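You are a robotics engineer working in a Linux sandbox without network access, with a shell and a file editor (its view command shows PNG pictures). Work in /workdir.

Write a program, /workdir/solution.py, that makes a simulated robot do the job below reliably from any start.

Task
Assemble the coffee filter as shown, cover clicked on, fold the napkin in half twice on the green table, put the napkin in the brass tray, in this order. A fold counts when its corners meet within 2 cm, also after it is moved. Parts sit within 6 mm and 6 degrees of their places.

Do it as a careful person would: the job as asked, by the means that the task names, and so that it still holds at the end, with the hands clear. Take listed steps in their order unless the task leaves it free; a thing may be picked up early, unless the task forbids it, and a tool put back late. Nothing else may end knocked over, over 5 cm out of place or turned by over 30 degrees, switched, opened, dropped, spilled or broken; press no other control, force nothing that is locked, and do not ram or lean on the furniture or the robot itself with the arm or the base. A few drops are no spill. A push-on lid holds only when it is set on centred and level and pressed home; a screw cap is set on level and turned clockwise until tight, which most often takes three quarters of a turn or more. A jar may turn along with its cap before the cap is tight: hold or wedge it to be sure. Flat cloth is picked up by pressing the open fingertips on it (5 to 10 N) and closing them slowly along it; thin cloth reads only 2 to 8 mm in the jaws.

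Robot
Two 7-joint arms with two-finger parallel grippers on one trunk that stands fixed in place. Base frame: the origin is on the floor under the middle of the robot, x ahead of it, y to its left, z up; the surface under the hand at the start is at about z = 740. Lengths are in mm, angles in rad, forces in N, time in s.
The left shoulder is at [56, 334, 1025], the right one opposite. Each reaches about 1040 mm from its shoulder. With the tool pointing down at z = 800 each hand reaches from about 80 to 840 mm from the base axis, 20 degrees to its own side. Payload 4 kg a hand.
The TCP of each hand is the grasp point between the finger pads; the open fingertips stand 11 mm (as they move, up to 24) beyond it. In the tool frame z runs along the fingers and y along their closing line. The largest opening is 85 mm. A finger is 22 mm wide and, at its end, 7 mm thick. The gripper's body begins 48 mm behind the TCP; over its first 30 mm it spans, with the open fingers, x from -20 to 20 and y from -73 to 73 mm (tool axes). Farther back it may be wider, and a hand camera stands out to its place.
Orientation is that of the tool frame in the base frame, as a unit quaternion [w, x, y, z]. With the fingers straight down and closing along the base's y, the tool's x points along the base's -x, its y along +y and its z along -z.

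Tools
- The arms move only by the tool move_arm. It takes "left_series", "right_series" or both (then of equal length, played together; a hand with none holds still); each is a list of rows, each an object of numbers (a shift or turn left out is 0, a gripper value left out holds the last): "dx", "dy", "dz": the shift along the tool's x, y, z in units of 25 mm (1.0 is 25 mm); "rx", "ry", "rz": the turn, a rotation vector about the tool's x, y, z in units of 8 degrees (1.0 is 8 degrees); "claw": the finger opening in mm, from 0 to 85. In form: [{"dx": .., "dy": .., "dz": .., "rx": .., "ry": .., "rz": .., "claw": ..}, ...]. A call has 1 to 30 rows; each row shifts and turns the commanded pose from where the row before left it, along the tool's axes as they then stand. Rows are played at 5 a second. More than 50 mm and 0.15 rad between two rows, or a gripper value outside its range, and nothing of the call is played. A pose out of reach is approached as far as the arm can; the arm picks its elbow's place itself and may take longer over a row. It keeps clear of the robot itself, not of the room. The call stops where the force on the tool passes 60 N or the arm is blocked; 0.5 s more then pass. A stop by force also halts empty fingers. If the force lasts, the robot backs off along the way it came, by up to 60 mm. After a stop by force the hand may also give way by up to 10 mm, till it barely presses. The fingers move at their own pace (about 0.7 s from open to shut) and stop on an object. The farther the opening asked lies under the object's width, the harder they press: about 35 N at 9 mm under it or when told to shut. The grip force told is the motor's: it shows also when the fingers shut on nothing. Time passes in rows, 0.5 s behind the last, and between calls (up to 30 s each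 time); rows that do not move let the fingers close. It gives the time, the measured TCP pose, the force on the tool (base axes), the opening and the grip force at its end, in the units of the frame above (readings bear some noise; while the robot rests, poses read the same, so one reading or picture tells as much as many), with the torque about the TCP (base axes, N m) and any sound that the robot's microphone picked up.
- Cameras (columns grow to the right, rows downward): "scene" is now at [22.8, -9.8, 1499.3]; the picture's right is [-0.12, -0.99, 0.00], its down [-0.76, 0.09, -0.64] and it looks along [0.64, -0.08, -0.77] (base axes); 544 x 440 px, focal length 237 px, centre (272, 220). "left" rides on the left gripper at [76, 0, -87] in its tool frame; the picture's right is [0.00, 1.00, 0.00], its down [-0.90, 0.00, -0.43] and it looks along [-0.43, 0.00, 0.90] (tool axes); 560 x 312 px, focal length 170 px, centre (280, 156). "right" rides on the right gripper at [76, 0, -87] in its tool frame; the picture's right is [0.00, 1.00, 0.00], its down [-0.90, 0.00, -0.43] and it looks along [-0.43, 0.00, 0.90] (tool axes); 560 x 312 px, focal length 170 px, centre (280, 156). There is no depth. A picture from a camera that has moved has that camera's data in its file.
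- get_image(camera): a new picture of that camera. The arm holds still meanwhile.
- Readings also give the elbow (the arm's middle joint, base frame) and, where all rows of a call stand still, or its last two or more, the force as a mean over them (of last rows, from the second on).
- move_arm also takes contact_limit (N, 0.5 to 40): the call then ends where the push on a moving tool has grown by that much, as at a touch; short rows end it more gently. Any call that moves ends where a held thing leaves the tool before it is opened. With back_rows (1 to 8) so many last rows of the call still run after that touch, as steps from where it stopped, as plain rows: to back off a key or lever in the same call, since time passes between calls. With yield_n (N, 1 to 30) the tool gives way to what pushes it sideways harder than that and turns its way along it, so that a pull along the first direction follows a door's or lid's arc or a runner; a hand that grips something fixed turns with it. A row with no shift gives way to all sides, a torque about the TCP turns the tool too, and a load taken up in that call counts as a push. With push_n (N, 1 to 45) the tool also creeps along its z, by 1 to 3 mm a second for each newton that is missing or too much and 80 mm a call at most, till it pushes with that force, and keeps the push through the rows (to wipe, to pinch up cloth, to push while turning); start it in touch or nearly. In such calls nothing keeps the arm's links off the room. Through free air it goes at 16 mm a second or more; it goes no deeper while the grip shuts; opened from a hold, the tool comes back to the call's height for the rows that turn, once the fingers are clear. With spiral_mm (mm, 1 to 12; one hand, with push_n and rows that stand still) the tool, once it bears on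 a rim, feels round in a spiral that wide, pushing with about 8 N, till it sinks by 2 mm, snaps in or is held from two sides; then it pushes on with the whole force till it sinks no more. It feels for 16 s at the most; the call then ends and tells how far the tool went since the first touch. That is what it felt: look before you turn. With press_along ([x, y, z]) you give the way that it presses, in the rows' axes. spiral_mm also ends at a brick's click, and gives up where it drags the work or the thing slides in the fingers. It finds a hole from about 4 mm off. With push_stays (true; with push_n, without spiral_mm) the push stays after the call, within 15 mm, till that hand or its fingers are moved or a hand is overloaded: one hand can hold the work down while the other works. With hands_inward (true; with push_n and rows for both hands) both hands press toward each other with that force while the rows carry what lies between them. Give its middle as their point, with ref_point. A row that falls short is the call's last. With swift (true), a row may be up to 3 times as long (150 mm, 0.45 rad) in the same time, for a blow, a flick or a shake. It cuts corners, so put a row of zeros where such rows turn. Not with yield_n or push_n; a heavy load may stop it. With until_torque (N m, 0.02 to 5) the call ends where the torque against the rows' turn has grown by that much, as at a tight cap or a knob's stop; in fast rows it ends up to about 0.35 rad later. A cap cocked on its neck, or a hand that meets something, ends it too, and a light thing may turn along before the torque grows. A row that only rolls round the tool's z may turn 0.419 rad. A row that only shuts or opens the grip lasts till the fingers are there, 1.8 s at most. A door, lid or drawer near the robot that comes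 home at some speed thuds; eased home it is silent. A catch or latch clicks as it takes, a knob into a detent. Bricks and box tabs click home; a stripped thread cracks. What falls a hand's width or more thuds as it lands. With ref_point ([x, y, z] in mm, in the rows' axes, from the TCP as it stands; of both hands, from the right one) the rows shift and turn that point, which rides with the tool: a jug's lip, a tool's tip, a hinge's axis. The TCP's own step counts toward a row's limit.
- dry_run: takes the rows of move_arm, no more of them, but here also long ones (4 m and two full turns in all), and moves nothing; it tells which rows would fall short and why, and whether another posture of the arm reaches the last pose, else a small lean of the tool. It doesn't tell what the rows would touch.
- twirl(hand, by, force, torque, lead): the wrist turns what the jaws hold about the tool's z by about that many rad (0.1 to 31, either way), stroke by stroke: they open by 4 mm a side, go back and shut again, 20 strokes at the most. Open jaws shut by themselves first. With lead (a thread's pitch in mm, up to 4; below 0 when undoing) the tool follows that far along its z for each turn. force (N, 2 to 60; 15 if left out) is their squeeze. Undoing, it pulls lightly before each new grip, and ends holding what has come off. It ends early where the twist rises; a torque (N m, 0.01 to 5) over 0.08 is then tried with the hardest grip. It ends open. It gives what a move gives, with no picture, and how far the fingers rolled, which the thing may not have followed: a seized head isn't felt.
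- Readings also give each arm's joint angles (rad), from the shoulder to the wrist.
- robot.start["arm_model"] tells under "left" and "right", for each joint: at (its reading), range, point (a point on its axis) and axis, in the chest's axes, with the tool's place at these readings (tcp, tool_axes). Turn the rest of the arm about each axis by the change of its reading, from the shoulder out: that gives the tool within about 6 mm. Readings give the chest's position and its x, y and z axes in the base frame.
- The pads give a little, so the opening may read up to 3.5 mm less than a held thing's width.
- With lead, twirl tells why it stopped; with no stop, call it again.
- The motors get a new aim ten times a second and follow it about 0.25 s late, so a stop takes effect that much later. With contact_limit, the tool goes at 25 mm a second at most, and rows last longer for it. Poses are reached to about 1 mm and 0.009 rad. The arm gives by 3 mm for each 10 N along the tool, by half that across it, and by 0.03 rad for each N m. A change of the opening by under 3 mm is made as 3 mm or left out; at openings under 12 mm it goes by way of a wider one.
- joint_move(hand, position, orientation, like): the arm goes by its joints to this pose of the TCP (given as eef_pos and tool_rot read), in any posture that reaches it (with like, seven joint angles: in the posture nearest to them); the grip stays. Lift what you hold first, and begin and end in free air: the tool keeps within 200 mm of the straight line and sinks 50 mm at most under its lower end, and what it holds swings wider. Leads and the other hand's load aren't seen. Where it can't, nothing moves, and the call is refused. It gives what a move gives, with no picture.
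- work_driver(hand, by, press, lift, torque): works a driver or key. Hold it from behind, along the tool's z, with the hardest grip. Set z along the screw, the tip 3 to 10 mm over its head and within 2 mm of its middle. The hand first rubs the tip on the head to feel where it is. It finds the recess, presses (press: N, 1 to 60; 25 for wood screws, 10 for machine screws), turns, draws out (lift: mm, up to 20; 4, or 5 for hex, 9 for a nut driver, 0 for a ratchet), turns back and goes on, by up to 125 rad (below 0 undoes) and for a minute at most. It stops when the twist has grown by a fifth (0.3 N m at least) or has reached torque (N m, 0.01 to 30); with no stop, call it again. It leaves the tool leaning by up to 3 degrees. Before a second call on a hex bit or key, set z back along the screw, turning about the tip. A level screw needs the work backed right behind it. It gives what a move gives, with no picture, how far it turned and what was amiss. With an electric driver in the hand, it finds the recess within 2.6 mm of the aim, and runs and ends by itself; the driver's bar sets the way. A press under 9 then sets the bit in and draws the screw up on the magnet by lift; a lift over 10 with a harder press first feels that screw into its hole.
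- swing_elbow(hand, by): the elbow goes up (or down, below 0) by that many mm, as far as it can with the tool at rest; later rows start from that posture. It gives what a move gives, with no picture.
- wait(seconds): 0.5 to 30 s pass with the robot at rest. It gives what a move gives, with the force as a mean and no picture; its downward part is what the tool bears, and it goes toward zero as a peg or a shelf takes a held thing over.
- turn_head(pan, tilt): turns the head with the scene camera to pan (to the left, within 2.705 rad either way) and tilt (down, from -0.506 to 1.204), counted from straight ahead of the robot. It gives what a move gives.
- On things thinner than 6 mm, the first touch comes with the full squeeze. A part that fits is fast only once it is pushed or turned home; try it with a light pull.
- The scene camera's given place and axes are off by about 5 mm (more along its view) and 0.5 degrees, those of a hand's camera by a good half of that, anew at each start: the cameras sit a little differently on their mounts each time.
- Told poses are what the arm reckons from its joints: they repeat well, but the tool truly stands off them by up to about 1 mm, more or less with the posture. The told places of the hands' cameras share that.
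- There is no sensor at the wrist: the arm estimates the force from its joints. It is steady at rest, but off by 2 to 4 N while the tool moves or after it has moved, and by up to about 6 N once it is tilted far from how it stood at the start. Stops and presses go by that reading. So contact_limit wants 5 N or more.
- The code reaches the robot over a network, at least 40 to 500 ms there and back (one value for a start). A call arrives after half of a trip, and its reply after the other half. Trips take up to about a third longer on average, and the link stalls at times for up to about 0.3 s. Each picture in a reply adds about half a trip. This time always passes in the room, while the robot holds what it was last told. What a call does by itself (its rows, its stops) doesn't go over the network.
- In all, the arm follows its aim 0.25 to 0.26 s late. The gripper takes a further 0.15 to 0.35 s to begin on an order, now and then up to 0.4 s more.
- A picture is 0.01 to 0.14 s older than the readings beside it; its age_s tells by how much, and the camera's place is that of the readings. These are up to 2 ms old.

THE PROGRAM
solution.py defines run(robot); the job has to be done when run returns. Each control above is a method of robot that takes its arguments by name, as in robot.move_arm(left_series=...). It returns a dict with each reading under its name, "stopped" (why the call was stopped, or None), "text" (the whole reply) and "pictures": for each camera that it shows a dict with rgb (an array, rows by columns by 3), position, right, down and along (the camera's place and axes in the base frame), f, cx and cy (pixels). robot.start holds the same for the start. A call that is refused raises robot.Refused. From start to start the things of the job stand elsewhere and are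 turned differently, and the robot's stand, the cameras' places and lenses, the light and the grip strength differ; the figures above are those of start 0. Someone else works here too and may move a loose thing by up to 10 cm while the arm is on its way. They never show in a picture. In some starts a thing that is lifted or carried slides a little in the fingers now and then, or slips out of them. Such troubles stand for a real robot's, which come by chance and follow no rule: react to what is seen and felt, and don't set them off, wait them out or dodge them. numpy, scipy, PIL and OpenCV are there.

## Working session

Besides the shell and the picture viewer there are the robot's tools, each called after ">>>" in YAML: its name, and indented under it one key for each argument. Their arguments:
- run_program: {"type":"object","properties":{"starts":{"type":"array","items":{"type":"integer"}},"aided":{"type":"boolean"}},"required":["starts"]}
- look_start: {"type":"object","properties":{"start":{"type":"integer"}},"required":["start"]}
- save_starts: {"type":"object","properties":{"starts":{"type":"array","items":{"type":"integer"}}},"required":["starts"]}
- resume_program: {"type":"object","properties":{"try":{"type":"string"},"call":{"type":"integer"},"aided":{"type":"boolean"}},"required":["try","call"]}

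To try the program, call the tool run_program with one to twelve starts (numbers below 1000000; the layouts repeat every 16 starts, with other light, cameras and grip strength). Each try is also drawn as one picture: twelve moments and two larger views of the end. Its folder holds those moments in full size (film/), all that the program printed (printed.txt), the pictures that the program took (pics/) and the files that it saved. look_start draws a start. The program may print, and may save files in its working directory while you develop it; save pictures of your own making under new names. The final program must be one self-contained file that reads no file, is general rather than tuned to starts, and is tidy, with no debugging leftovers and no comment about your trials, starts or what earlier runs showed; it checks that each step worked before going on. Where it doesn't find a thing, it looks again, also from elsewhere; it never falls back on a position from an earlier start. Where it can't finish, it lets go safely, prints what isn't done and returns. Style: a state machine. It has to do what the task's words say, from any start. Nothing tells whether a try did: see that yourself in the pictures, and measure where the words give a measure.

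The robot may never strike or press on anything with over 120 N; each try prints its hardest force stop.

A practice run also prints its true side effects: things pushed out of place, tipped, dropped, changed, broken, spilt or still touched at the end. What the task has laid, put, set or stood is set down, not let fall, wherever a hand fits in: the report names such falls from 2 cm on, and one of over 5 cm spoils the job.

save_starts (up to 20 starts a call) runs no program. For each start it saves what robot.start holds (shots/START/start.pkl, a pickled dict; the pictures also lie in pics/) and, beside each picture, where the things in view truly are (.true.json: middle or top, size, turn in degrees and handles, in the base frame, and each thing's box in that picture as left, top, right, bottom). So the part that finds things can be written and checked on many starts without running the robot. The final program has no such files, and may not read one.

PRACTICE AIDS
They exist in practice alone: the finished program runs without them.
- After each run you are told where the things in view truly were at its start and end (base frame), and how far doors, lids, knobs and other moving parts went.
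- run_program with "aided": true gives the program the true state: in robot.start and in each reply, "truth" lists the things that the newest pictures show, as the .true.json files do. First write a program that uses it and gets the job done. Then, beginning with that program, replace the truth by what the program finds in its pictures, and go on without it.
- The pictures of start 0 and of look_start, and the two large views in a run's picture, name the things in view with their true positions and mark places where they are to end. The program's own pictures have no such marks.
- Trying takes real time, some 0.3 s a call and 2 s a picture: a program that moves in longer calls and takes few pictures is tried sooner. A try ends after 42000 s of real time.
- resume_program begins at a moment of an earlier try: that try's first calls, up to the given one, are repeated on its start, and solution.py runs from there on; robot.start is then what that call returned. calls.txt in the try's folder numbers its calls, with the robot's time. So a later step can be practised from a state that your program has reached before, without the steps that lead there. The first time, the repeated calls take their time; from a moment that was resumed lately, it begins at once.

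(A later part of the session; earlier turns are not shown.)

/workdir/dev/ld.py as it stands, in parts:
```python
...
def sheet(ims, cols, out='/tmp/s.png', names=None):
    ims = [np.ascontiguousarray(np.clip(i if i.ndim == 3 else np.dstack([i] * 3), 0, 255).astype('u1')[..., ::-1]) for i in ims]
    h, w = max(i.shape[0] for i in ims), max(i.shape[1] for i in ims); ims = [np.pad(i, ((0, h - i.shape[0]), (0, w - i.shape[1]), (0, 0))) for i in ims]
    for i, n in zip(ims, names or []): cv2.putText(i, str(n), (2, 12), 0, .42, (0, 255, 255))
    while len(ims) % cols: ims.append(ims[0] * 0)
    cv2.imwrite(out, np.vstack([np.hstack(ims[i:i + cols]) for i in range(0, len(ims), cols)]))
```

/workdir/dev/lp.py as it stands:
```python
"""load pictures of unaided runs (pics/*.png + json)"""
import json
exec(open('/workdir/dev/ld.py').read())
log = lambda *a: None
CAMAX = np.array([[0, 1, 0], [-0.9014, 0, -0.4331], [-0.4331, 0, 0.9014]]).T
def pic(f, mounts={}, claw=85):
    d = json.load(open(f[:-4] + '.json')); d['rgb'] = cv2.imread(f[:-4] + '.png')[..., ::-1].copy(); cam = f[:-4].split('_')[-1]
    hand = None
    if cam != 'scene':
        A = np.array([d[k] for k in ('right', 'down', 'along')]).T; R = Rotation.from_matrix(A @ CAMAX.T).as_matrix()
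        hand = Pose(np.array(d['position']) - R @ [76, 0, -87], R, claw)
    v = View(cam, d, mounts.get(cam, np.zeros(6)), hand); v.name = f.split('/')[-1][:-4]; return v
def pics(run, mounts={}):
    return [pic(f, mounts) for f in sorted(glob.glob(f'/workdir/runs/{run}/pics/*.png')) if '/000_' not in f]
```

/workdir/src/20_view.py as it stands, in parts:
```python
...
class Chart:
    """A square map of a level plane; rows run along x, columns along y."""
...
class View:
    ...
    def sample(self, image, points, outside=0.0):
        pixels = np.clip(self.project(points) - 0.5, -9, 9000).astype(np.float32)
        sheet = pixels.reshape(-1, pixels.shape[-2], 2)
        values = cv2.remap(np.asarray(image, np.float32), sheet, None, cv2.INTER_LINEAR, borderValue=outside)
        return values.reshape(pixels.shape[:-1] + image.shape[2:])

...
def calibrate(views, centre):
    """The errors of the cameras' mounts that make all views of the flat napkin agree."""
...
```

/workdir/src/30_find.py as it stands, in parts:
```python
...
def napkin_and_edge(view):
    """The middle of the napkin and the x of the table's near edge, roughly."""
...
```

View /tmp/s.png

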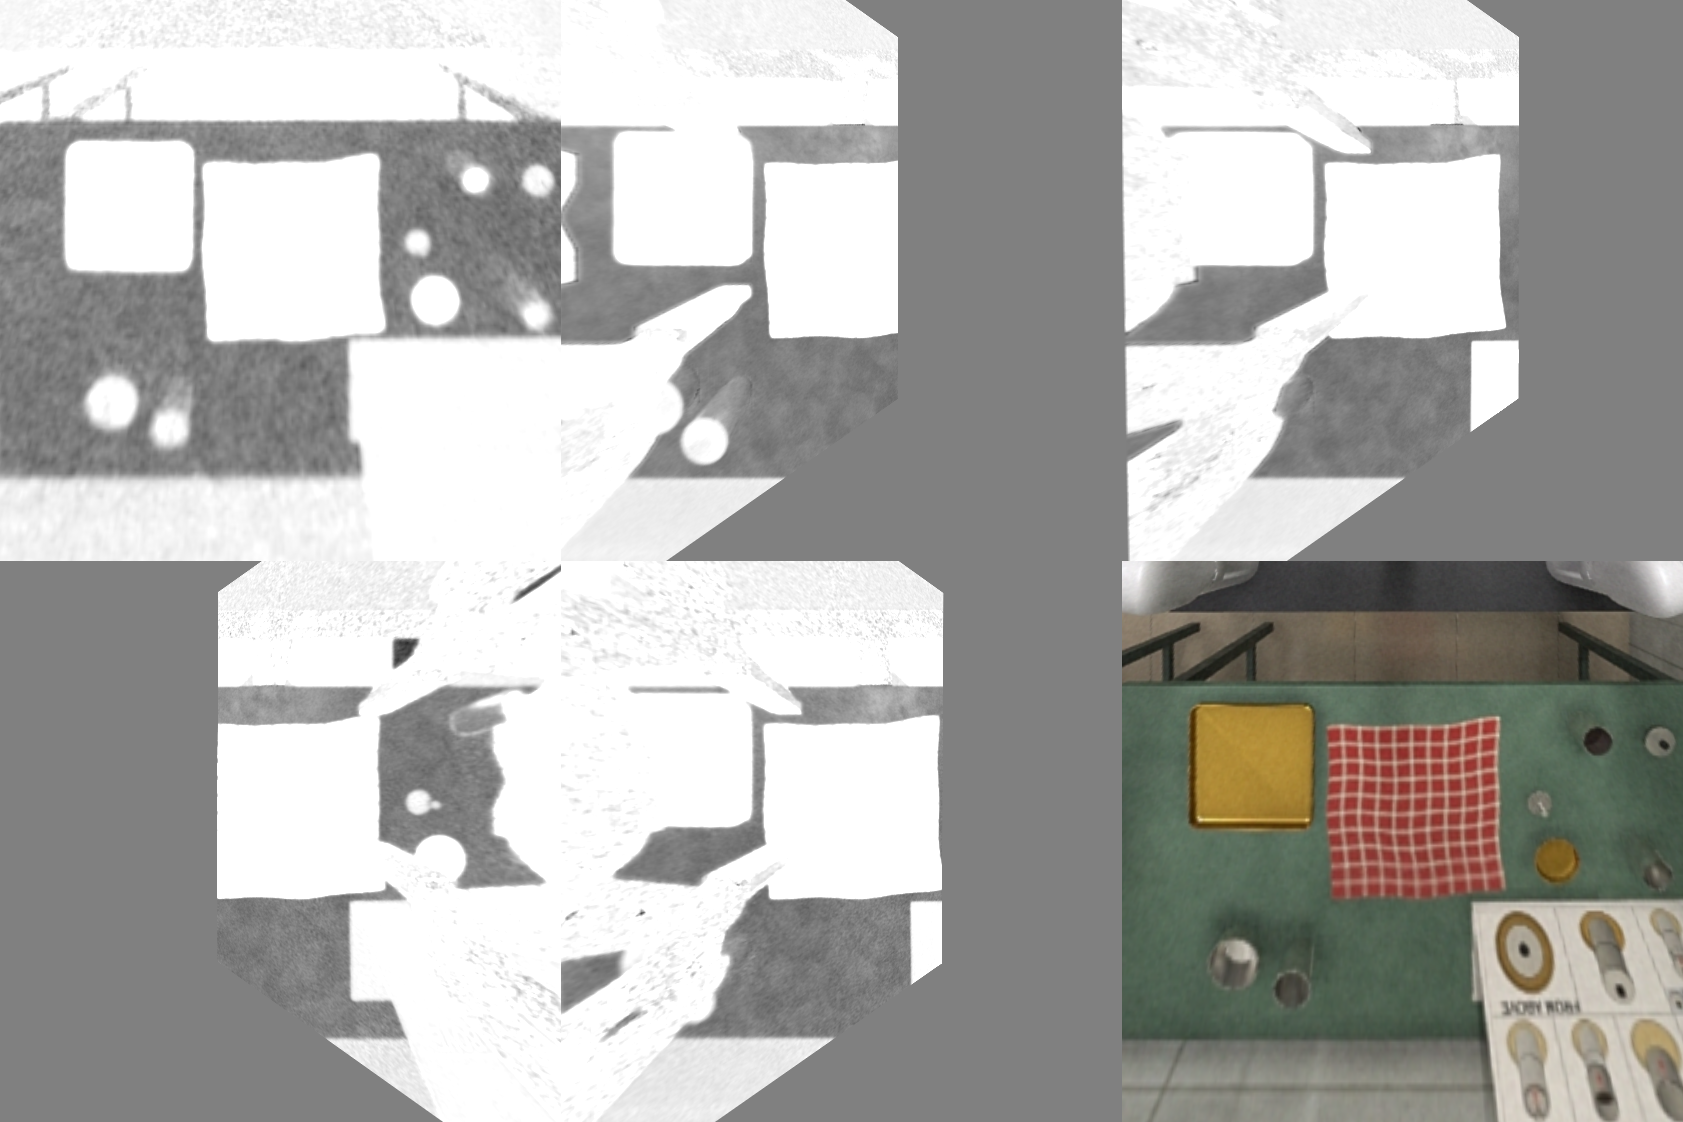

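```bash
cd /workdir && cat src/70_fold.py src/80_napkin.py
```

```text
# ---------------------------------------------------------------- the ways of the folds
#
# First fold: the napkin is pinched at both ends of its midline and lifted, so that its halves hang side by side.
# It is laid down as a strip, which is then turned till its left open corner stands over the table's edge.
# Second fold: the right hand takes that corner by its faces, the left keeps the end of the first fold; the strip
# is laid out anew and doubled.  The pack is drawn to the edge, taken by all four corners and carried to the tray.

LAID, TURNED, DOUBLED = -90.0, -32.0, -15.0  # headings of the strip's long open side
OVERHANG = 29.0  # how far a corner stands over the table's edge to be taken
PINCH, JAWS = 44.0, 60.0  # openings before a pinch and before a grip by the faces
SAG, PITCH = 20.0, 33.0  # while the strip hangs: how far the left hand sinks and the right hand pitches
MEET = (-1.5, 5)  # where the held corner is aimed at, from the lying one, as the cloth settles when it is let go


def frame(corner, angle):
    """The folded napkin's frame: at its open corner, x along the long open side, y toward the first fold."""
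    return Pose(at(corner, 0), turn(Z, angle))


def spot(origin, along, across, height=0.0):
    return origin.p + origin.R @ [along, across, height]


def shifted(origin, along, across, height=0.0):
    return Pose(spot(origin, along, across, height), origin.R)


def border(origin, length):
    """Points around a napkin that is folded to this length."""
    steps = np.linspace(0, 1, 9)
    return np.array([spot(origin, length * a, HALF * b, 2) for t in steps for a, b in ((t, 0), (t, 1), (0, t), (1, t))])


def leaning(lean, yaw=0.0):
    """Fingers pointing down and to the left, one above the other."""
    return turn(Z, yaw) @ turn(X, lean) @ down(180)


def pinch_pose(hand, point, angle, height):
    return Pose(at(point, height + tip_length(PINCH)), down(angle + 90 * SIDE[hand]), PINCH)


def laying_poses(hand, laid, lean, span=2 * (HALF - INSET)):
    """From hanging the napkin beyond the table's edge to laying it down as a strip, fold last."""
    along, lean, last = (31, 15, 20) if hand == 'left' else (31 + span, lean, 25)
    way = ((-29, 185, 0), (-29, 115, 0), (26, 80, 0.5), (108, 38, 1), (142, last, 1))
    return [tip_pose(spot(laid, along, across, height), turn(Y, lean * share) @ down(90 * SIDE[hand]))
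            for across, height, share in way]


def pin_pose(strip, height):
    """The right hand with its fingertips on the far end of the strip."""
    return Pose(spot(strip, 314, 44, height + tip_length(50)), strip.R @ down(-25), 50)


def entry_poses(corner, edge, what, overhang=OVERHANG):
    """From above a corner that stands over the table's edge to having the lower finger under it."""
    deep, aside = (15, 60) if what == 'strip' else (19, 48)
    tip = np.array([min(corner[0] + overhang, edge) - 15.5, corner[1] + deep, 0])
    way = ((aside, 60, 30), (aside, 20, 33), (aside - 4, -24, 38), (0, -24, 41), (0, 6, 45))
    return [lower_tip_pose(at(tip - back * Y, height), leaning(lean), JAWS) for back, height, lean in way]


def spreading_frames(turned, doubled):
    """The way of the held end while the strip is lifted, hung beyond the table's edge and laid out from there.

    With each frame goes how far the hands are then set for hanging cloth, from 0 to 1.
    """
    hanging = frame([max(doubled.p[0] - 50, BEAM + 5), doubled.p[1]], 0)
    lifting, laying = ((60, 200, 0.5), (50, 345, 1)), ((30, 215, 1), (220, 125, 0.6), (240, 115, 0.5))
    return ([(shifted(turned, along, 0, height), share) for along, height, share in lifting]
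            + [(raised(hanging, height), 1) for height in (345, 335, 240)]
            + [(shifted(doubled, along, 0, height), share) for along, height, share in laying])


def doubling_frames(bottom):
    """The way of the held end back over the lying end, whose open corner is bottom."""
    way = ((160, 135, 0.5), (100, 115, 0.4), (33, 50, 0), (5, 16, 0), (0, 8, 0))
    return [(shifted(bottom, along + MEET[0], MEET[1], height), share) for along, height, share in way]


def holding_poses(hands, turned, frames):
    """The ways of both hands, which took hold of the turned strip, while its end goes through these frames.

    For hanging cloth the left hand sinks, as it holds further in, and the right hand pitches, so that the two
    layers do not bend round its finger and shift.
    """
    ways = {hand: [] for hand in HANDS}
    for to, share in frames:
        left, right = (carried(hands[hand], turned, to) for hand in HANDS)
        ways['left'].append(raised(left, -SAG * min(2 * share, 1)))
        ways['right'].append(tip_pose(tip_of(right), turn(to.R[:, 1], share * PITCH) @ right.R))
    return ways


def drag_poses(pack, goal, height=0.0):
    """Where the lower fingertip begins and ends to draw the pack to goal without turning it."""
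    start = spot(pack, HALF / 2, HALF / 2, height) + 50 * unit(goal - pack.p)
    return [lower_tip_pose(tip, leaning(45, 20), 30) for tip in (start, start + goal - pack.p)]


def lifting_poses(hand, pack):
    """The right hand's way while it lifts the pack by its corner, till the pack hangs free."""
    way = ((10, 50), (35, 95), (80, 170), (100, 260))
    return [hand._replace(p=hand.p + pack.R @ [inward, inward, height]) for inward, height in way]


def tray_poses(tray, angle, leans):
    """The right hand's way while it lowers the hanging pack along the tray's diagonal, its sides at this heading.

    It ends a little off the diagonal, where the hand can come down to the tray's floor inside the rim.
    """
    way = ((106, 106, 269, 0), (106, 106, 239, 0), (70, 72, 194, 0.3),
           (-42, -28, 54, 1), (-70, -53, 26, 1), (-76, -56, 14, 1))
    return [tip_pose(spot(frame(tray, angle), x, y, height), leaning(np.interp(share, (0, 1), leans), angle - DOUBLED))
            for x, y, height, share in way]


def release_poses(pose, lift, slope=0.0):
    """The leaning right hand opens a little and draws its lower finger out from under the cloth."""
    tip, back = tip_of(pose), slope * Z - unit(flat(pose.R[:, 2]))
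    return [lower_tip_pose(point, pose.R, 16) for point in [tip] * 4 + [tip + 38 * back, tip + 42 * back + lift * Z]]


def crowding(room, left=(), right=(), cloth=(), claw=20, ignore=()):
    """A measure of how near these poses and this cloth come to the things on the table and to the arms' limits."""
    margins = [room.gap(np.concatenate(cloth), 0) + 10] if len(cloth) else []
    for hand, poses in (('left', left), ('right', right)):
        if poses:
            margins += [room.clearance(poses, claw, ignore), reach_margin(hand, poses) + 10]
    return sum(max(25 - margin, 0) ** 2 for margin in margins)


def plan_strip(room, y):
    """Where to lay the strip and where to turn it to, and the right hand's lean as it lays it."""
    options = []
    for y_turned in np.arange(y - 200, y + 260, 15):
        turned = frame([room.edge - OVERHANG, y_turned], TURNED)
        entry = crowding(room, right=entry_poses(turned.p, room.edge, 'strip'), claw=JAWS)
        for offset in (74, 45, 105):
            laid = frame([room.edge + 4, y_turned + offset], LAID)
            frames = between([laid, turned], 2)
            left = laying_poses('left', laid, 0)
            cost = entry + crowding(room, left + [carried(left[-1], laid, to) for to in frames],
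                                    [pin_pose(to, 0) for to in frames], [border(to, 2 * HALF) for to in frames])
            cost += abs(offset - 74) + abs(laid.p[1] - HALF - y) / 10
            for lean in (45, 40, 35, 30, 25):
                right = laying_poses('right', laid, lean)
                right.append(backed(right[-1], 25))
                options.append((cost + crowding(room, right=right) + 8 * (45 - lean), lean, laid, turned))
    log('plan strip', min(option[0] for option in options))
    return min(options, key=lambda option: option[0])[1:]


def plan_pack(room, end_poses, turned):
    """Where to lay the strip out for the second fold, and where to draw the pack's corner over the edge."""
    lasts = [at([room.edge - OVERHANG, y], 0) for y in np.arange(turned.p[1] - 260, turned.p[1] + 200, 15)]
    entries = [crowding(room, right=entry_poses(last, room.edge, 'pack'), claw=JAWS,
                        cloth=[border(frame(last, DOUBLED), HALF)]) for last in lasts]
    options = []
    for y in np.arange(turned.p[1] - 200, turned.p[1] + 50, 15):
        doubled = frame([room.edge - 40, y], DOUBLED)
        pack = shifted(doubled, 85, 35)
        ways = end_poses(spreading_frames(turned, doubled)[1:] + doubling_frames(pack))
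        cloth = [border(shifted(pack, -20, 0), HALF + 40)]
        cost = crowding(room, between(ways['left'], 2), between(ways['right'], 2), cloth, 8)
        cost += abs(y + 40 - turned.p[1]) / 10
        options += [(cost + entry + abs(pack.p[1] - 40 - last[1]), doubled, frame(last, DOUBLED))
                    for last, entry in zip(lasts, entries)]
    log('plan pack', min(option[0] for option in options))
    return min(options, key=lambda option: option[0])[1:]


def plan_tray(room, tray, angle):
    """The best way to lay the pack into the tray."""
    options = []
    for quarter, skew, leans in product((0, -90, 90), (0, -6, 6, -12, 12), product((45, 35, 25), (45, 38, 31))):
        way = tray_poses(tray, angle + quarter + skew, leans)
        cost = crowding(room, right=way + release_poses(way[-1], 60, 0.3)[3:], claw=16, ignore=['tray'])
        options.append((cost + 5 * abs(skew) + abs(quarter) / 3 + 2 * (45 - leans[0]) + 5 * (45 - leans[1]), way))
        if options[-1][0] == min(o[0] for o in options): best = (round(options[-1][0]), quarter, skew, leans)
    log('plan tray', best)
    return min(options, key=lambda option: option[0])[1]


class NapkinStates(FilterStates):
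    """The states that fold the napkin twice and put it in the tray."""

    def __init__(self, robot):
        super().__init__(robot)
        self.tray = self.tray_angle = None
        self.angle = 0.0
        self.folds = 0
        self.corner = None  # the folded napkin's frame, where it was last seen or put
        self.goal = None  # where that frame has to be for the next step
        self.overhang = OVERHANG
        self.gripped = None  # the hands' poses as the right one shut on a corner
        self.retreat = []  # the right hand's way back from there

    def check_hold(self, *hands):
        nap(self)
        for hand in hands:
            if self.arms.opening(hand) < 0.8:
                raise Slipped(f'the napkin is not in the {hand} hand')

    def corner_in(self, view, guess, sides=(60, 60), rough=False):
        """The napkin's corner near guess, or None."""
        outline = cloth_outline(view, guess.p, 170)
        corner = fit_corner(outline, guess, (70, 110), 60) if rough else guess
        corner = corner and fit_corner(outline, Pose(corner.p, guess.R), sides)
        nap(self, corner, guess)
        return corner

    def note_tray(self, tray, angle):
        self.tray, self.tray_angle = tray, angle
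        self.room.put_tray(tray, angle)

    def find_napkin(self):
        """Clear the view, and look where the tray and the open napkin lie."""
        self.arms.slack = 20
        self.park(*HANDS)
        self.note_tray(*self.look_around(lambda view: find_tray(view, self.room.edge), 'tray')[0])
        (self.napkin, self.angle, sides), _ = self.look_around(lambda view: find_cloth(view, self.room.edge), 'napkin')
        log('cloth', self.napkin, self.angle, sides)
        if sides.min() < 1.75 * HALF:
            raise Trouble('the napkin does not lie open')
        return self.pinch_napkin

    def pinch_napkin(self):
        """Pinch the open napkin at both ends of its midline, and lift it a little."""
        arms, middle, angle = self.arms, self.napkin, self.angle
        points = {hand: middle + turn(Z, angle) @ Y * SIDE[hand] * (HALF - INSET) for hand in HANDS}
        arms.travel(**{hand: pinch_pose(hand, points[hand], angle, 170) for hand in HANDS})
        for _ in range(3):
            arms.move(**{hand: [pinch_pose(hand, points[hand], angle, 18)] for hand in HANDS})
            outlines = {hand: cloth_outline(self.look(hand), middle, 260) for hand in HANDS}
            before = points
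            points = {hand: pinch_point(outlines[hand], middle, turn(Z, angle) @ Y * SIDE[hand]) for hand in HANDS}
            if any(point is None for point in points.values()):
                raise Trouble('the napkin is not where it was')
            middle, angle = (points['left'] + points['right']) / 2, heading(points['left'] - points['right']) - 90.9
            nap(self, points=points, angle=angle)
            if max(norm(points[hand] - before[hand]) for hand in HANDS) < 12:
                break
        self.napkin, self.angle = middle, angle
        arms.move(**{hand: [pinch_pose(hand, points[hand], angle, height) for height in (13.5, 6.5, 3)]
                     for hand in HANDS})
        openings = [PINCH] * 3 + list(np.linspace(PINCH, 13, 7)[1:]) + [0]
        arms.move(**{hand: [arms.aim[hand]._replace(claw=claw) for claw in openings] for hand in HANDS}, push_n=8)
        self.check_hold(*HANDS)
        arms.move(**{hand: [Pose(at(arms.aim[hand].p, 70), arms.aim[hand].R)] for hand in HANDS}, step=25)
        for hand in HANDS:
            arms.resync(hand)
        self.check_hold(*HANDS)
        return self.lay_strip

    def put_napkin_down(self):
        """Lower the hands that are shut to the table, and open them."""
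        arms = self.arms
        shut = {hand: arms.aim[hand] for hand in HANDS if arms.opening(hand) < 12}
        if shut:
            nearest, _, lowest = np.min([tip_of(pose) for pose in shut.values()], axis=0)
            ahead, sink = max(self.room.edge + 60 - nearest, 0) * X, max(lowest - TABLE - 15, 0)
            arms.move(**{hand: [pose._replace(p=pose.p + ahead)] for hand, pose in shut.items()}, step=20)
            arms.move(**{hand: [raised(arms.aim[hand], -sink)] for hand in shut}, contact_limit=10)
            arms.move(**{hand: [arms.aim[hand]._replace(claw=PINCH)] * 4 for hand in shut})
        return self.find_napkin

    def lay_strip(self):
        """Lift the napkin till its halves hang side by side, and lay it down folded, over the table's edge."""
        arms = self.arms
        lean, self.corner, self.goal = plan_strip(self.room, self.napkin[1])
        span = norm(arms.aim['left'].p - arms.aim['right'].p)
        back = turn(Z, self.angle) @ X * (self.room.edge - 25 - self.napkin[0])
        ways = {}
        for hand in HANDS:
            top = arms.aim[hand]._replace(p=at(arms.aim[hand].p, 204))
            ways[hand] = [top, top._replace(p=top.p + back + 5 * Z), *laying_poses(hand, self.corner, lean, span)]
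        arms.move(**{hand: way[:4] for hand, way in ways.items()}, step=25)
        self.check_hold(*HANDS)
        arms.move(**{hand: way[4:] for hand, way in ways.items()}, step=20)
        self.check_hold(*HANDS)
        arms.claw('right', 20)
        arms.move(right=[backed(arms.aim['right'], 25)], step=25)
        self.folds = 1
        return self.turn_strip

    def turn_strip(self):
        """Slide the strip round, held by the left hand and pinned by the right, till its corner is over the edge."""
        arms, now, goal = self.arms, self.corner, self.goal
        self.go('right', pin_pose(now, 45), lowest=60)
        arms.move(right=[pin_pose(now, height) for height in (13, 6, 3)])
        arms.move(right=[arms.aim['right']] * 3, push_n=7)
        count = int(norm(pin_pose(now, 0).p - pin_pose(goal, 0).p) / 11) + 3
        frames = [blend(now, goal, (1 - np.cos(t)) / 2) for t in np.linspace(0, np.pi, count + 1)[1:]]
        arms.move(**{hand: [carried(arms.aim[hand], now, to) for to in frames] for hand in HANDS})
        self.corner = goal
        arms.shift('right', 20 * Z, step=20)
        self.go('right', entry_poses(goal.p, self.room.edge, 'strip')[0])
        corner = self.corner_in(self.look('right'), goal, (110, 100))
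        if corner is None:
            raise Trouble("the napkin's corner is not where it should be")
        self.corner = frame(corner.p, TURNED)
        return self.grip_strip if -8 < corner.p[0] - goal.p[0] < 4 else self.turn_strip

    def find_corner(self):
        """Look for the folded napkin's open corner anew, with the right hand out of the way."""
        if self.folds == 2 and self.corner.p[0] < self.room.edge:  # its sides show only against the table
            self.drag(self.corner.p + 70 * X)
        self.park('right')
        find = partial(self.corner_in, guess=self.corner, sides=(90, 110), rough=True)
        self.corner, _ = self.look_around(find, "napkin's corner")
        return self.turn_strip if self.folds == 1 else self.draw_pack

    def grip_faces(self, what):
        """Bring the lower finger under the overhanging corner, lift it a little and shut the upper finger on it."""
        arms = self.arms
        above, *way, lifted = entry_poses(self.corner.p, self.room.edge, what, self.overhang)
        self.gripped, self.retreat = None, [above]
        self.go('right', above, lowest=70)
        if arms.move(right=way, step=10, contact_limit=15):
            self.room.edge -= 2
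            raise Trouble("the hand met the table's edge")
        tip = lifted.p + lifted.R @ [0, -np.sign(lifted.R[2, 1]) * JAWS / 2, tip_length(JAWS)]
        shutting = [lower_tip_pose(tip, lifted.R, claw) for claw in (50, 40, 31, 22, 13)]
        self.retreat = [above, *way, lifted, *shutting][::-1]
        arms.move(right=[lifted], step=6)
        arms.move(right=shutting + [lower_tip_pose(tip, lifted.R, 2)._replace(claw=0)] * 4)
        self.gripped = dict(arms.aim)
        self.check_hold('right')

    def check_layers(self):
        if cloth_at_edge(self.look('scene'), self.room.edge, self.corner.p[1]):
            raise Trouble('a layer of the napkin was left behind')

    def let_go(self, lift, slope=0.0):
        self.arms.move(right=release_poses(self.arms.aim['right'], lift, slope), step=12)

    def give_corner_back(self):
        """Put the corner down where it was taken, to place it over the table's edge anew."""
        if self.gripped:
            self.arms.move(**{hand: [pose] for hand, pose in self.gripped.items()}, step=15)
        self.overhang = OVERHANG + 4 * (self.folds == 2)  # the strip would droop, the pack is stiffer
        self.goal = self.goal._replace(p=at([self.room.edge - self.overhang, self.goal.p[1]], 0))
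        self.arms.move(right=self.retreat, step=10)
        return self.find_corner

    def end_poses(self, frames):
        """The hands' ways while the strip's held end goes through these frames."""
        level = {hand: raised(self.gripped[hand], -by) for hand, by in (('left', 16), ('right', 6))}
        return holding_poses(level, self.corner, frames)

    def carry_end(self, frames):
        self.arms.move(**self.end_poses(frames), step=25)
        self.check_hold(*HANDS)

    def grip_strip(self):
        """Take both layers of the strip's open corner, and lift that end a little."""
        self.grip_faces('strip')
        self.carry_end([(shifted(self.corner, 15, 0, 70), 0)])
        self.check_layers()
        return self.double_strip

    def double_strip(self):
        """Lay the strip out anew by its held end, and bring that end back onto the other."""
        arms = self.arms
        doubled, self.goal = plan_pack(self.room, self.end_poses, self.corner)
        frames = spreading_frames(self.corner, doubled)
        for part in (frames[:3], frames[3:5], frames[5:]):
            self.carry_end(part)
        guess = frame(doubled.p + [46, 22, 0], DOUBLED - 3)
        bottom, _ = self.look_around(lambda view: self.corner_in(view, guess, rough=True), "napkin's lying end")
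        for part, creep, sides in ((slice(0, 2), 10, (60, 60)), (slice(2, 3), 5, (40, 90))):
            self.carry_end(doubling_frames(frame(bottom.p, DOUBLED))[part])
            guess = shifted(bottom, creep, 0)
            bottom = self.corner_in(self.look('scene'), guess, sides) or guess
        self.carry_end(doubling_frames(frame(bottom.p, DOUBLED))[3:])
        self.let_go(20)
        arms.claw('left', 20, rows=1)
        arms.shift('left', 40 * Z, step=20)
        self.corner, self.folds = bottom, 2
        self.park('left')
        return self.draw_pack

    def drag(self, goal):
        """Press a fingertip on the pack and draw it till its open corner is at goal."""
        arms = self.arms
        start, end = drag_poses(self.corner, goal)
        self.go('right', raised(start, 45), lowest=70)
        arms.move(right=[raised(start, 15)], step=25)
        if not arms.move(right=[raised(start, -10)], step=3, contact_limit=6):
            raise Trouble('the folded napkin was not felt')
        arms.move(right=[end._replace(p=at(end.p, arms.aim['right'].p[2] - TABLE))], step=8)
        self.corner = self.corner._replace(p=goal)
        arms.shift('right', 30 * Z, step=15)

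    def draw_pack(self):
        """Look at the pack from close by, and draw it till its open corner stands over the table's edge."""
        self.go('right', lower_tip_pose(spot(self.corner, 0, -20, 70), leaning(25, 20), 30), lowest=70)
        corner = self.corner_in(self.look('right'), self.corner)
        if corner is None:
            raise Trouble("the napkin's corner is not where it should be")
        self.corner = corner
        self.drag(self.goal.p)
        return self.grip_pack

    def grip_pack(self):
        """Take all four layers of the pack's open corner, and lift it."""
        self.grip_faces('pack')
        way = lifting_poses(self.arms.aim['right'], self.corner)
        self.arms.move(right=way[:2], step=25)
        self.check_layers()
        self.arms.move(right=way[2:], step=25)
        self.check_hold('right')
        return self.carry_pack

    def carry_pack(self):
        """Carry the pack to the tray by its corner, lower it along the tray's diagonal and let go."""
        arms = self.arms
        for _ in range(3):
            way = plan_tray(self.room, self.tray, self.tray_angle)
            arms.move(right=way[:1], step=30)
            self.check_hold('right')
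            tray, angle = find_tray(self.look('scene'), self.room.edge) or (self.tray, self.tray_angle)
            log('tray again', tray - self.tray, angle - self.tray_angle)
            if norm(tray - self.tray) < 15 and abs((angle - self.tray_angle + 45) % 90 - 45) < 8:
                break
            self.note_tray(tray, angle)
        arms.move(right=way[1:-1], step=20)
        arms.move(right=way[-1:], step=4, contact_limit=6)
        self.check_hold('right')
        self.let_go(60, 0.3)
        return self.check_tray

    def check_tray(self):
        """Take the hands away, and see that the napkin lies folded in the tray."""
        self.park(*HANDS)
        (middle, _, sides), view = self.look_around(lambda view: find_cloth(view, self.room.edge), 'napkin')
        tray, angle = find_tray(view, self.room.edge) or (self.tray, self.tray_angle)
        nap(self, tray=True); log('final', (middle - tray) @ turn(Z, angle), sides, tray - self.tray)
        if np.abs(sides - HALF).max() > 45:
            raise Trouble('the napkin does not lie folded')
        if np.abs((middle - tray) @ turn(Z, angle)).max() > 45:
            raise Trouble('the napkin does not lie in the tray')
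```

```bash
cd /workdir && cat src/35_cloth.py; ls runs/071_start5008/pics/*.png | xargs -n1 basename | tr '\n' ' '
```

```text
def cloth_outline(view, centre, half):
    """Points along the napkin's outline near centre, where it meets the green table."""
    chart = Chart(centre, half, 1, 2)
    cloth = cloth_mask(view, chart).astype(np.uint8)
    seen = view.sample(view.clear, chart.points) > 0.9
    green = (np.abs(view.sample(view.tints[..., 0], chart.points, 1)) < 0.13) & seen
    reach = disc(2 + norm(view.place - centre) / view.focal)
    green = cv2.morphologyEx(green.astype(np.uint8), cv2.MORPH_OPEN, disc(2))
    return chart.points[(cloth > cv2.erode(cloth, disc(1))) & (cv2.dilate(green, reach) > 0) & seen]


def fit_corner(outline, guess, sides=(90, 90), span=25):
    """The napkin's corner near guess, whose x and y axes run along the two sides that meet there."""
    local = (outline - guess.p) @ guess.R
    lines = []
    for k, length in enumerate(sides):
        along, across = local[:, k], local[:, 1 - k]
        near = (along > 10) & (along < length) & (np.abs(across) < span)
        offsets, slopes = np.meshgrid(np.arange(-span, span, 0.5), np.linspace(-0.2, 0.2, 21))
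        misses = across[near] - offsets[..., None] - slopes[..., None] * along[near]
        votes = (np.exp(-(misses / 2) ** 2).sum(-1) * (1 - 4 * slopes ** 2)).ravel()
        if votes.max() < 12:
            return None
        lines.append((offsets.flat[votes.argmax()], slopes.flat[votes.argmax()]))
    (y0, dy), (x0, dx) = lines
    x = (x0 + dx * y0) / (1 - dx * dy)
    return Pose(at(guess.p + guess.R @ [x, y0 + dy * x, 0], 0), guess.R @ turn(Z, np.degrees(dy - dx) / 2))


def pinch_point(outline, middle, outward):
    """The point on the open napkin's midline, a little inside the side that lies outward of middle."""
    along, out = ((outline - middle) @ np.column_stack([np.cross(Z, outward), outward])).T
    side = out[(np.abs(along) < 12) & (np.abs(out - HALF) < 30)]
    if len(side) < 8:
        return None
    inside = np.median(side) - INSET
    ends = [along[(np.abs(out - inside) < 14) & (np.abs(along - end) < 30)] for end in (-HALF, HALF)]
    halves = [np.median(end) - np.sign(end[0]) * HALF for end in ends if len(end) >= 8]
    return at(middle + inside * outward + np.mean(halves) * np.cross(Z, outward), 0) if halves else None


def cloth_at_edge(view, edge, y):
    """Whether cloth lies along the table's edge, where a corner stood over it at this y."""
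    band = np.array([[[edge + dx, y + dy, TABLE + 2] for dy in range(0, 60, 2)] for dx in range(2, 14, 2)])
    red, blue, light = np.moveaxis(view.sample(view.tints, band), -1, 0)
    log('at edge', np.mean((red > 0.7) & (blue > -0.3) & (light > -1.6)))
    return np.mean((red > 0.7) & (blue > -0.3) & (light > -1.6)) > 0.12


def find_cloth(view, edge):
    """Middle, heading and sides of the rectangle that the napkin covers."""
    chart = Chart([edge + 230, 0], 620, 2, 2)
    cloth = cloth_mask(view, chart)
    return rectangle(cloth, chart) if cloth.sum() * chart.cell ** 2 > 100 ** 2 else None
000_left.png 000_right.png 000_scene.png 005_scene.png 007_right.png 010_right.png 014_left.png 017_left.png 024_left.png 026_left.png 029_left.png 039_left.png 042_left.png 045_left.png 051_left.png 057_left.png 066_left.png 069_left.png 075_left.png 077_left.png 087_left.png 091_left.png 097_left.png 100_left.png 110_left.png 113_left.png 119_left.png 123_left.png 132_left.png 141_left.png 144_scene.png 145_scene.png 148_left.png 149_right.png 168_right.png 175_scene.png 179_scene.png 181_scene.png 183_scene.png 192_right.png 206_scene.png 218_scene.png 220_right.png 233_scene.png 236_scene.png 242_scene.png 
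```

```bash
cd /workdir && cat > /tmp/a.py <<'EOF'
exec(open('/workdir/dev/lp.py').read())
vs = pics('071_start5008')
v = vs[:5]; c, e = napkin_and_edge(v[0]); m = calibrate(v, c)
vs = {x.name: x for x in pics('071_start5008', m)}
ims = []; names = []
for n in ('168_right', '192_right', '220_right'):
    ims.append(cv2.resize(vs[n].rgb[20:260, 120:440], None, fx=1.7, fy=1.7, interpolation=cv2.INTER_CUBIC)); names.append(n)
for n, cc in (('179_scene', [470, -200]), ('183_scene', [470, -200]), ('206_scene', [420, -200]), ('218_scene', [470, -200]), ('233_scene', [420, -200]), ('242_scene', [635, -484])):
    ch = Chart(cc, 204, 1, 2); ims.append(vs[n].sample(vs[n].rgb, ch.points)[::-1, ::-1]); names.append(n)
sheet(ims, 3, names=names)
EOF
python /tmp/a.py
```

```text
(no output)
```

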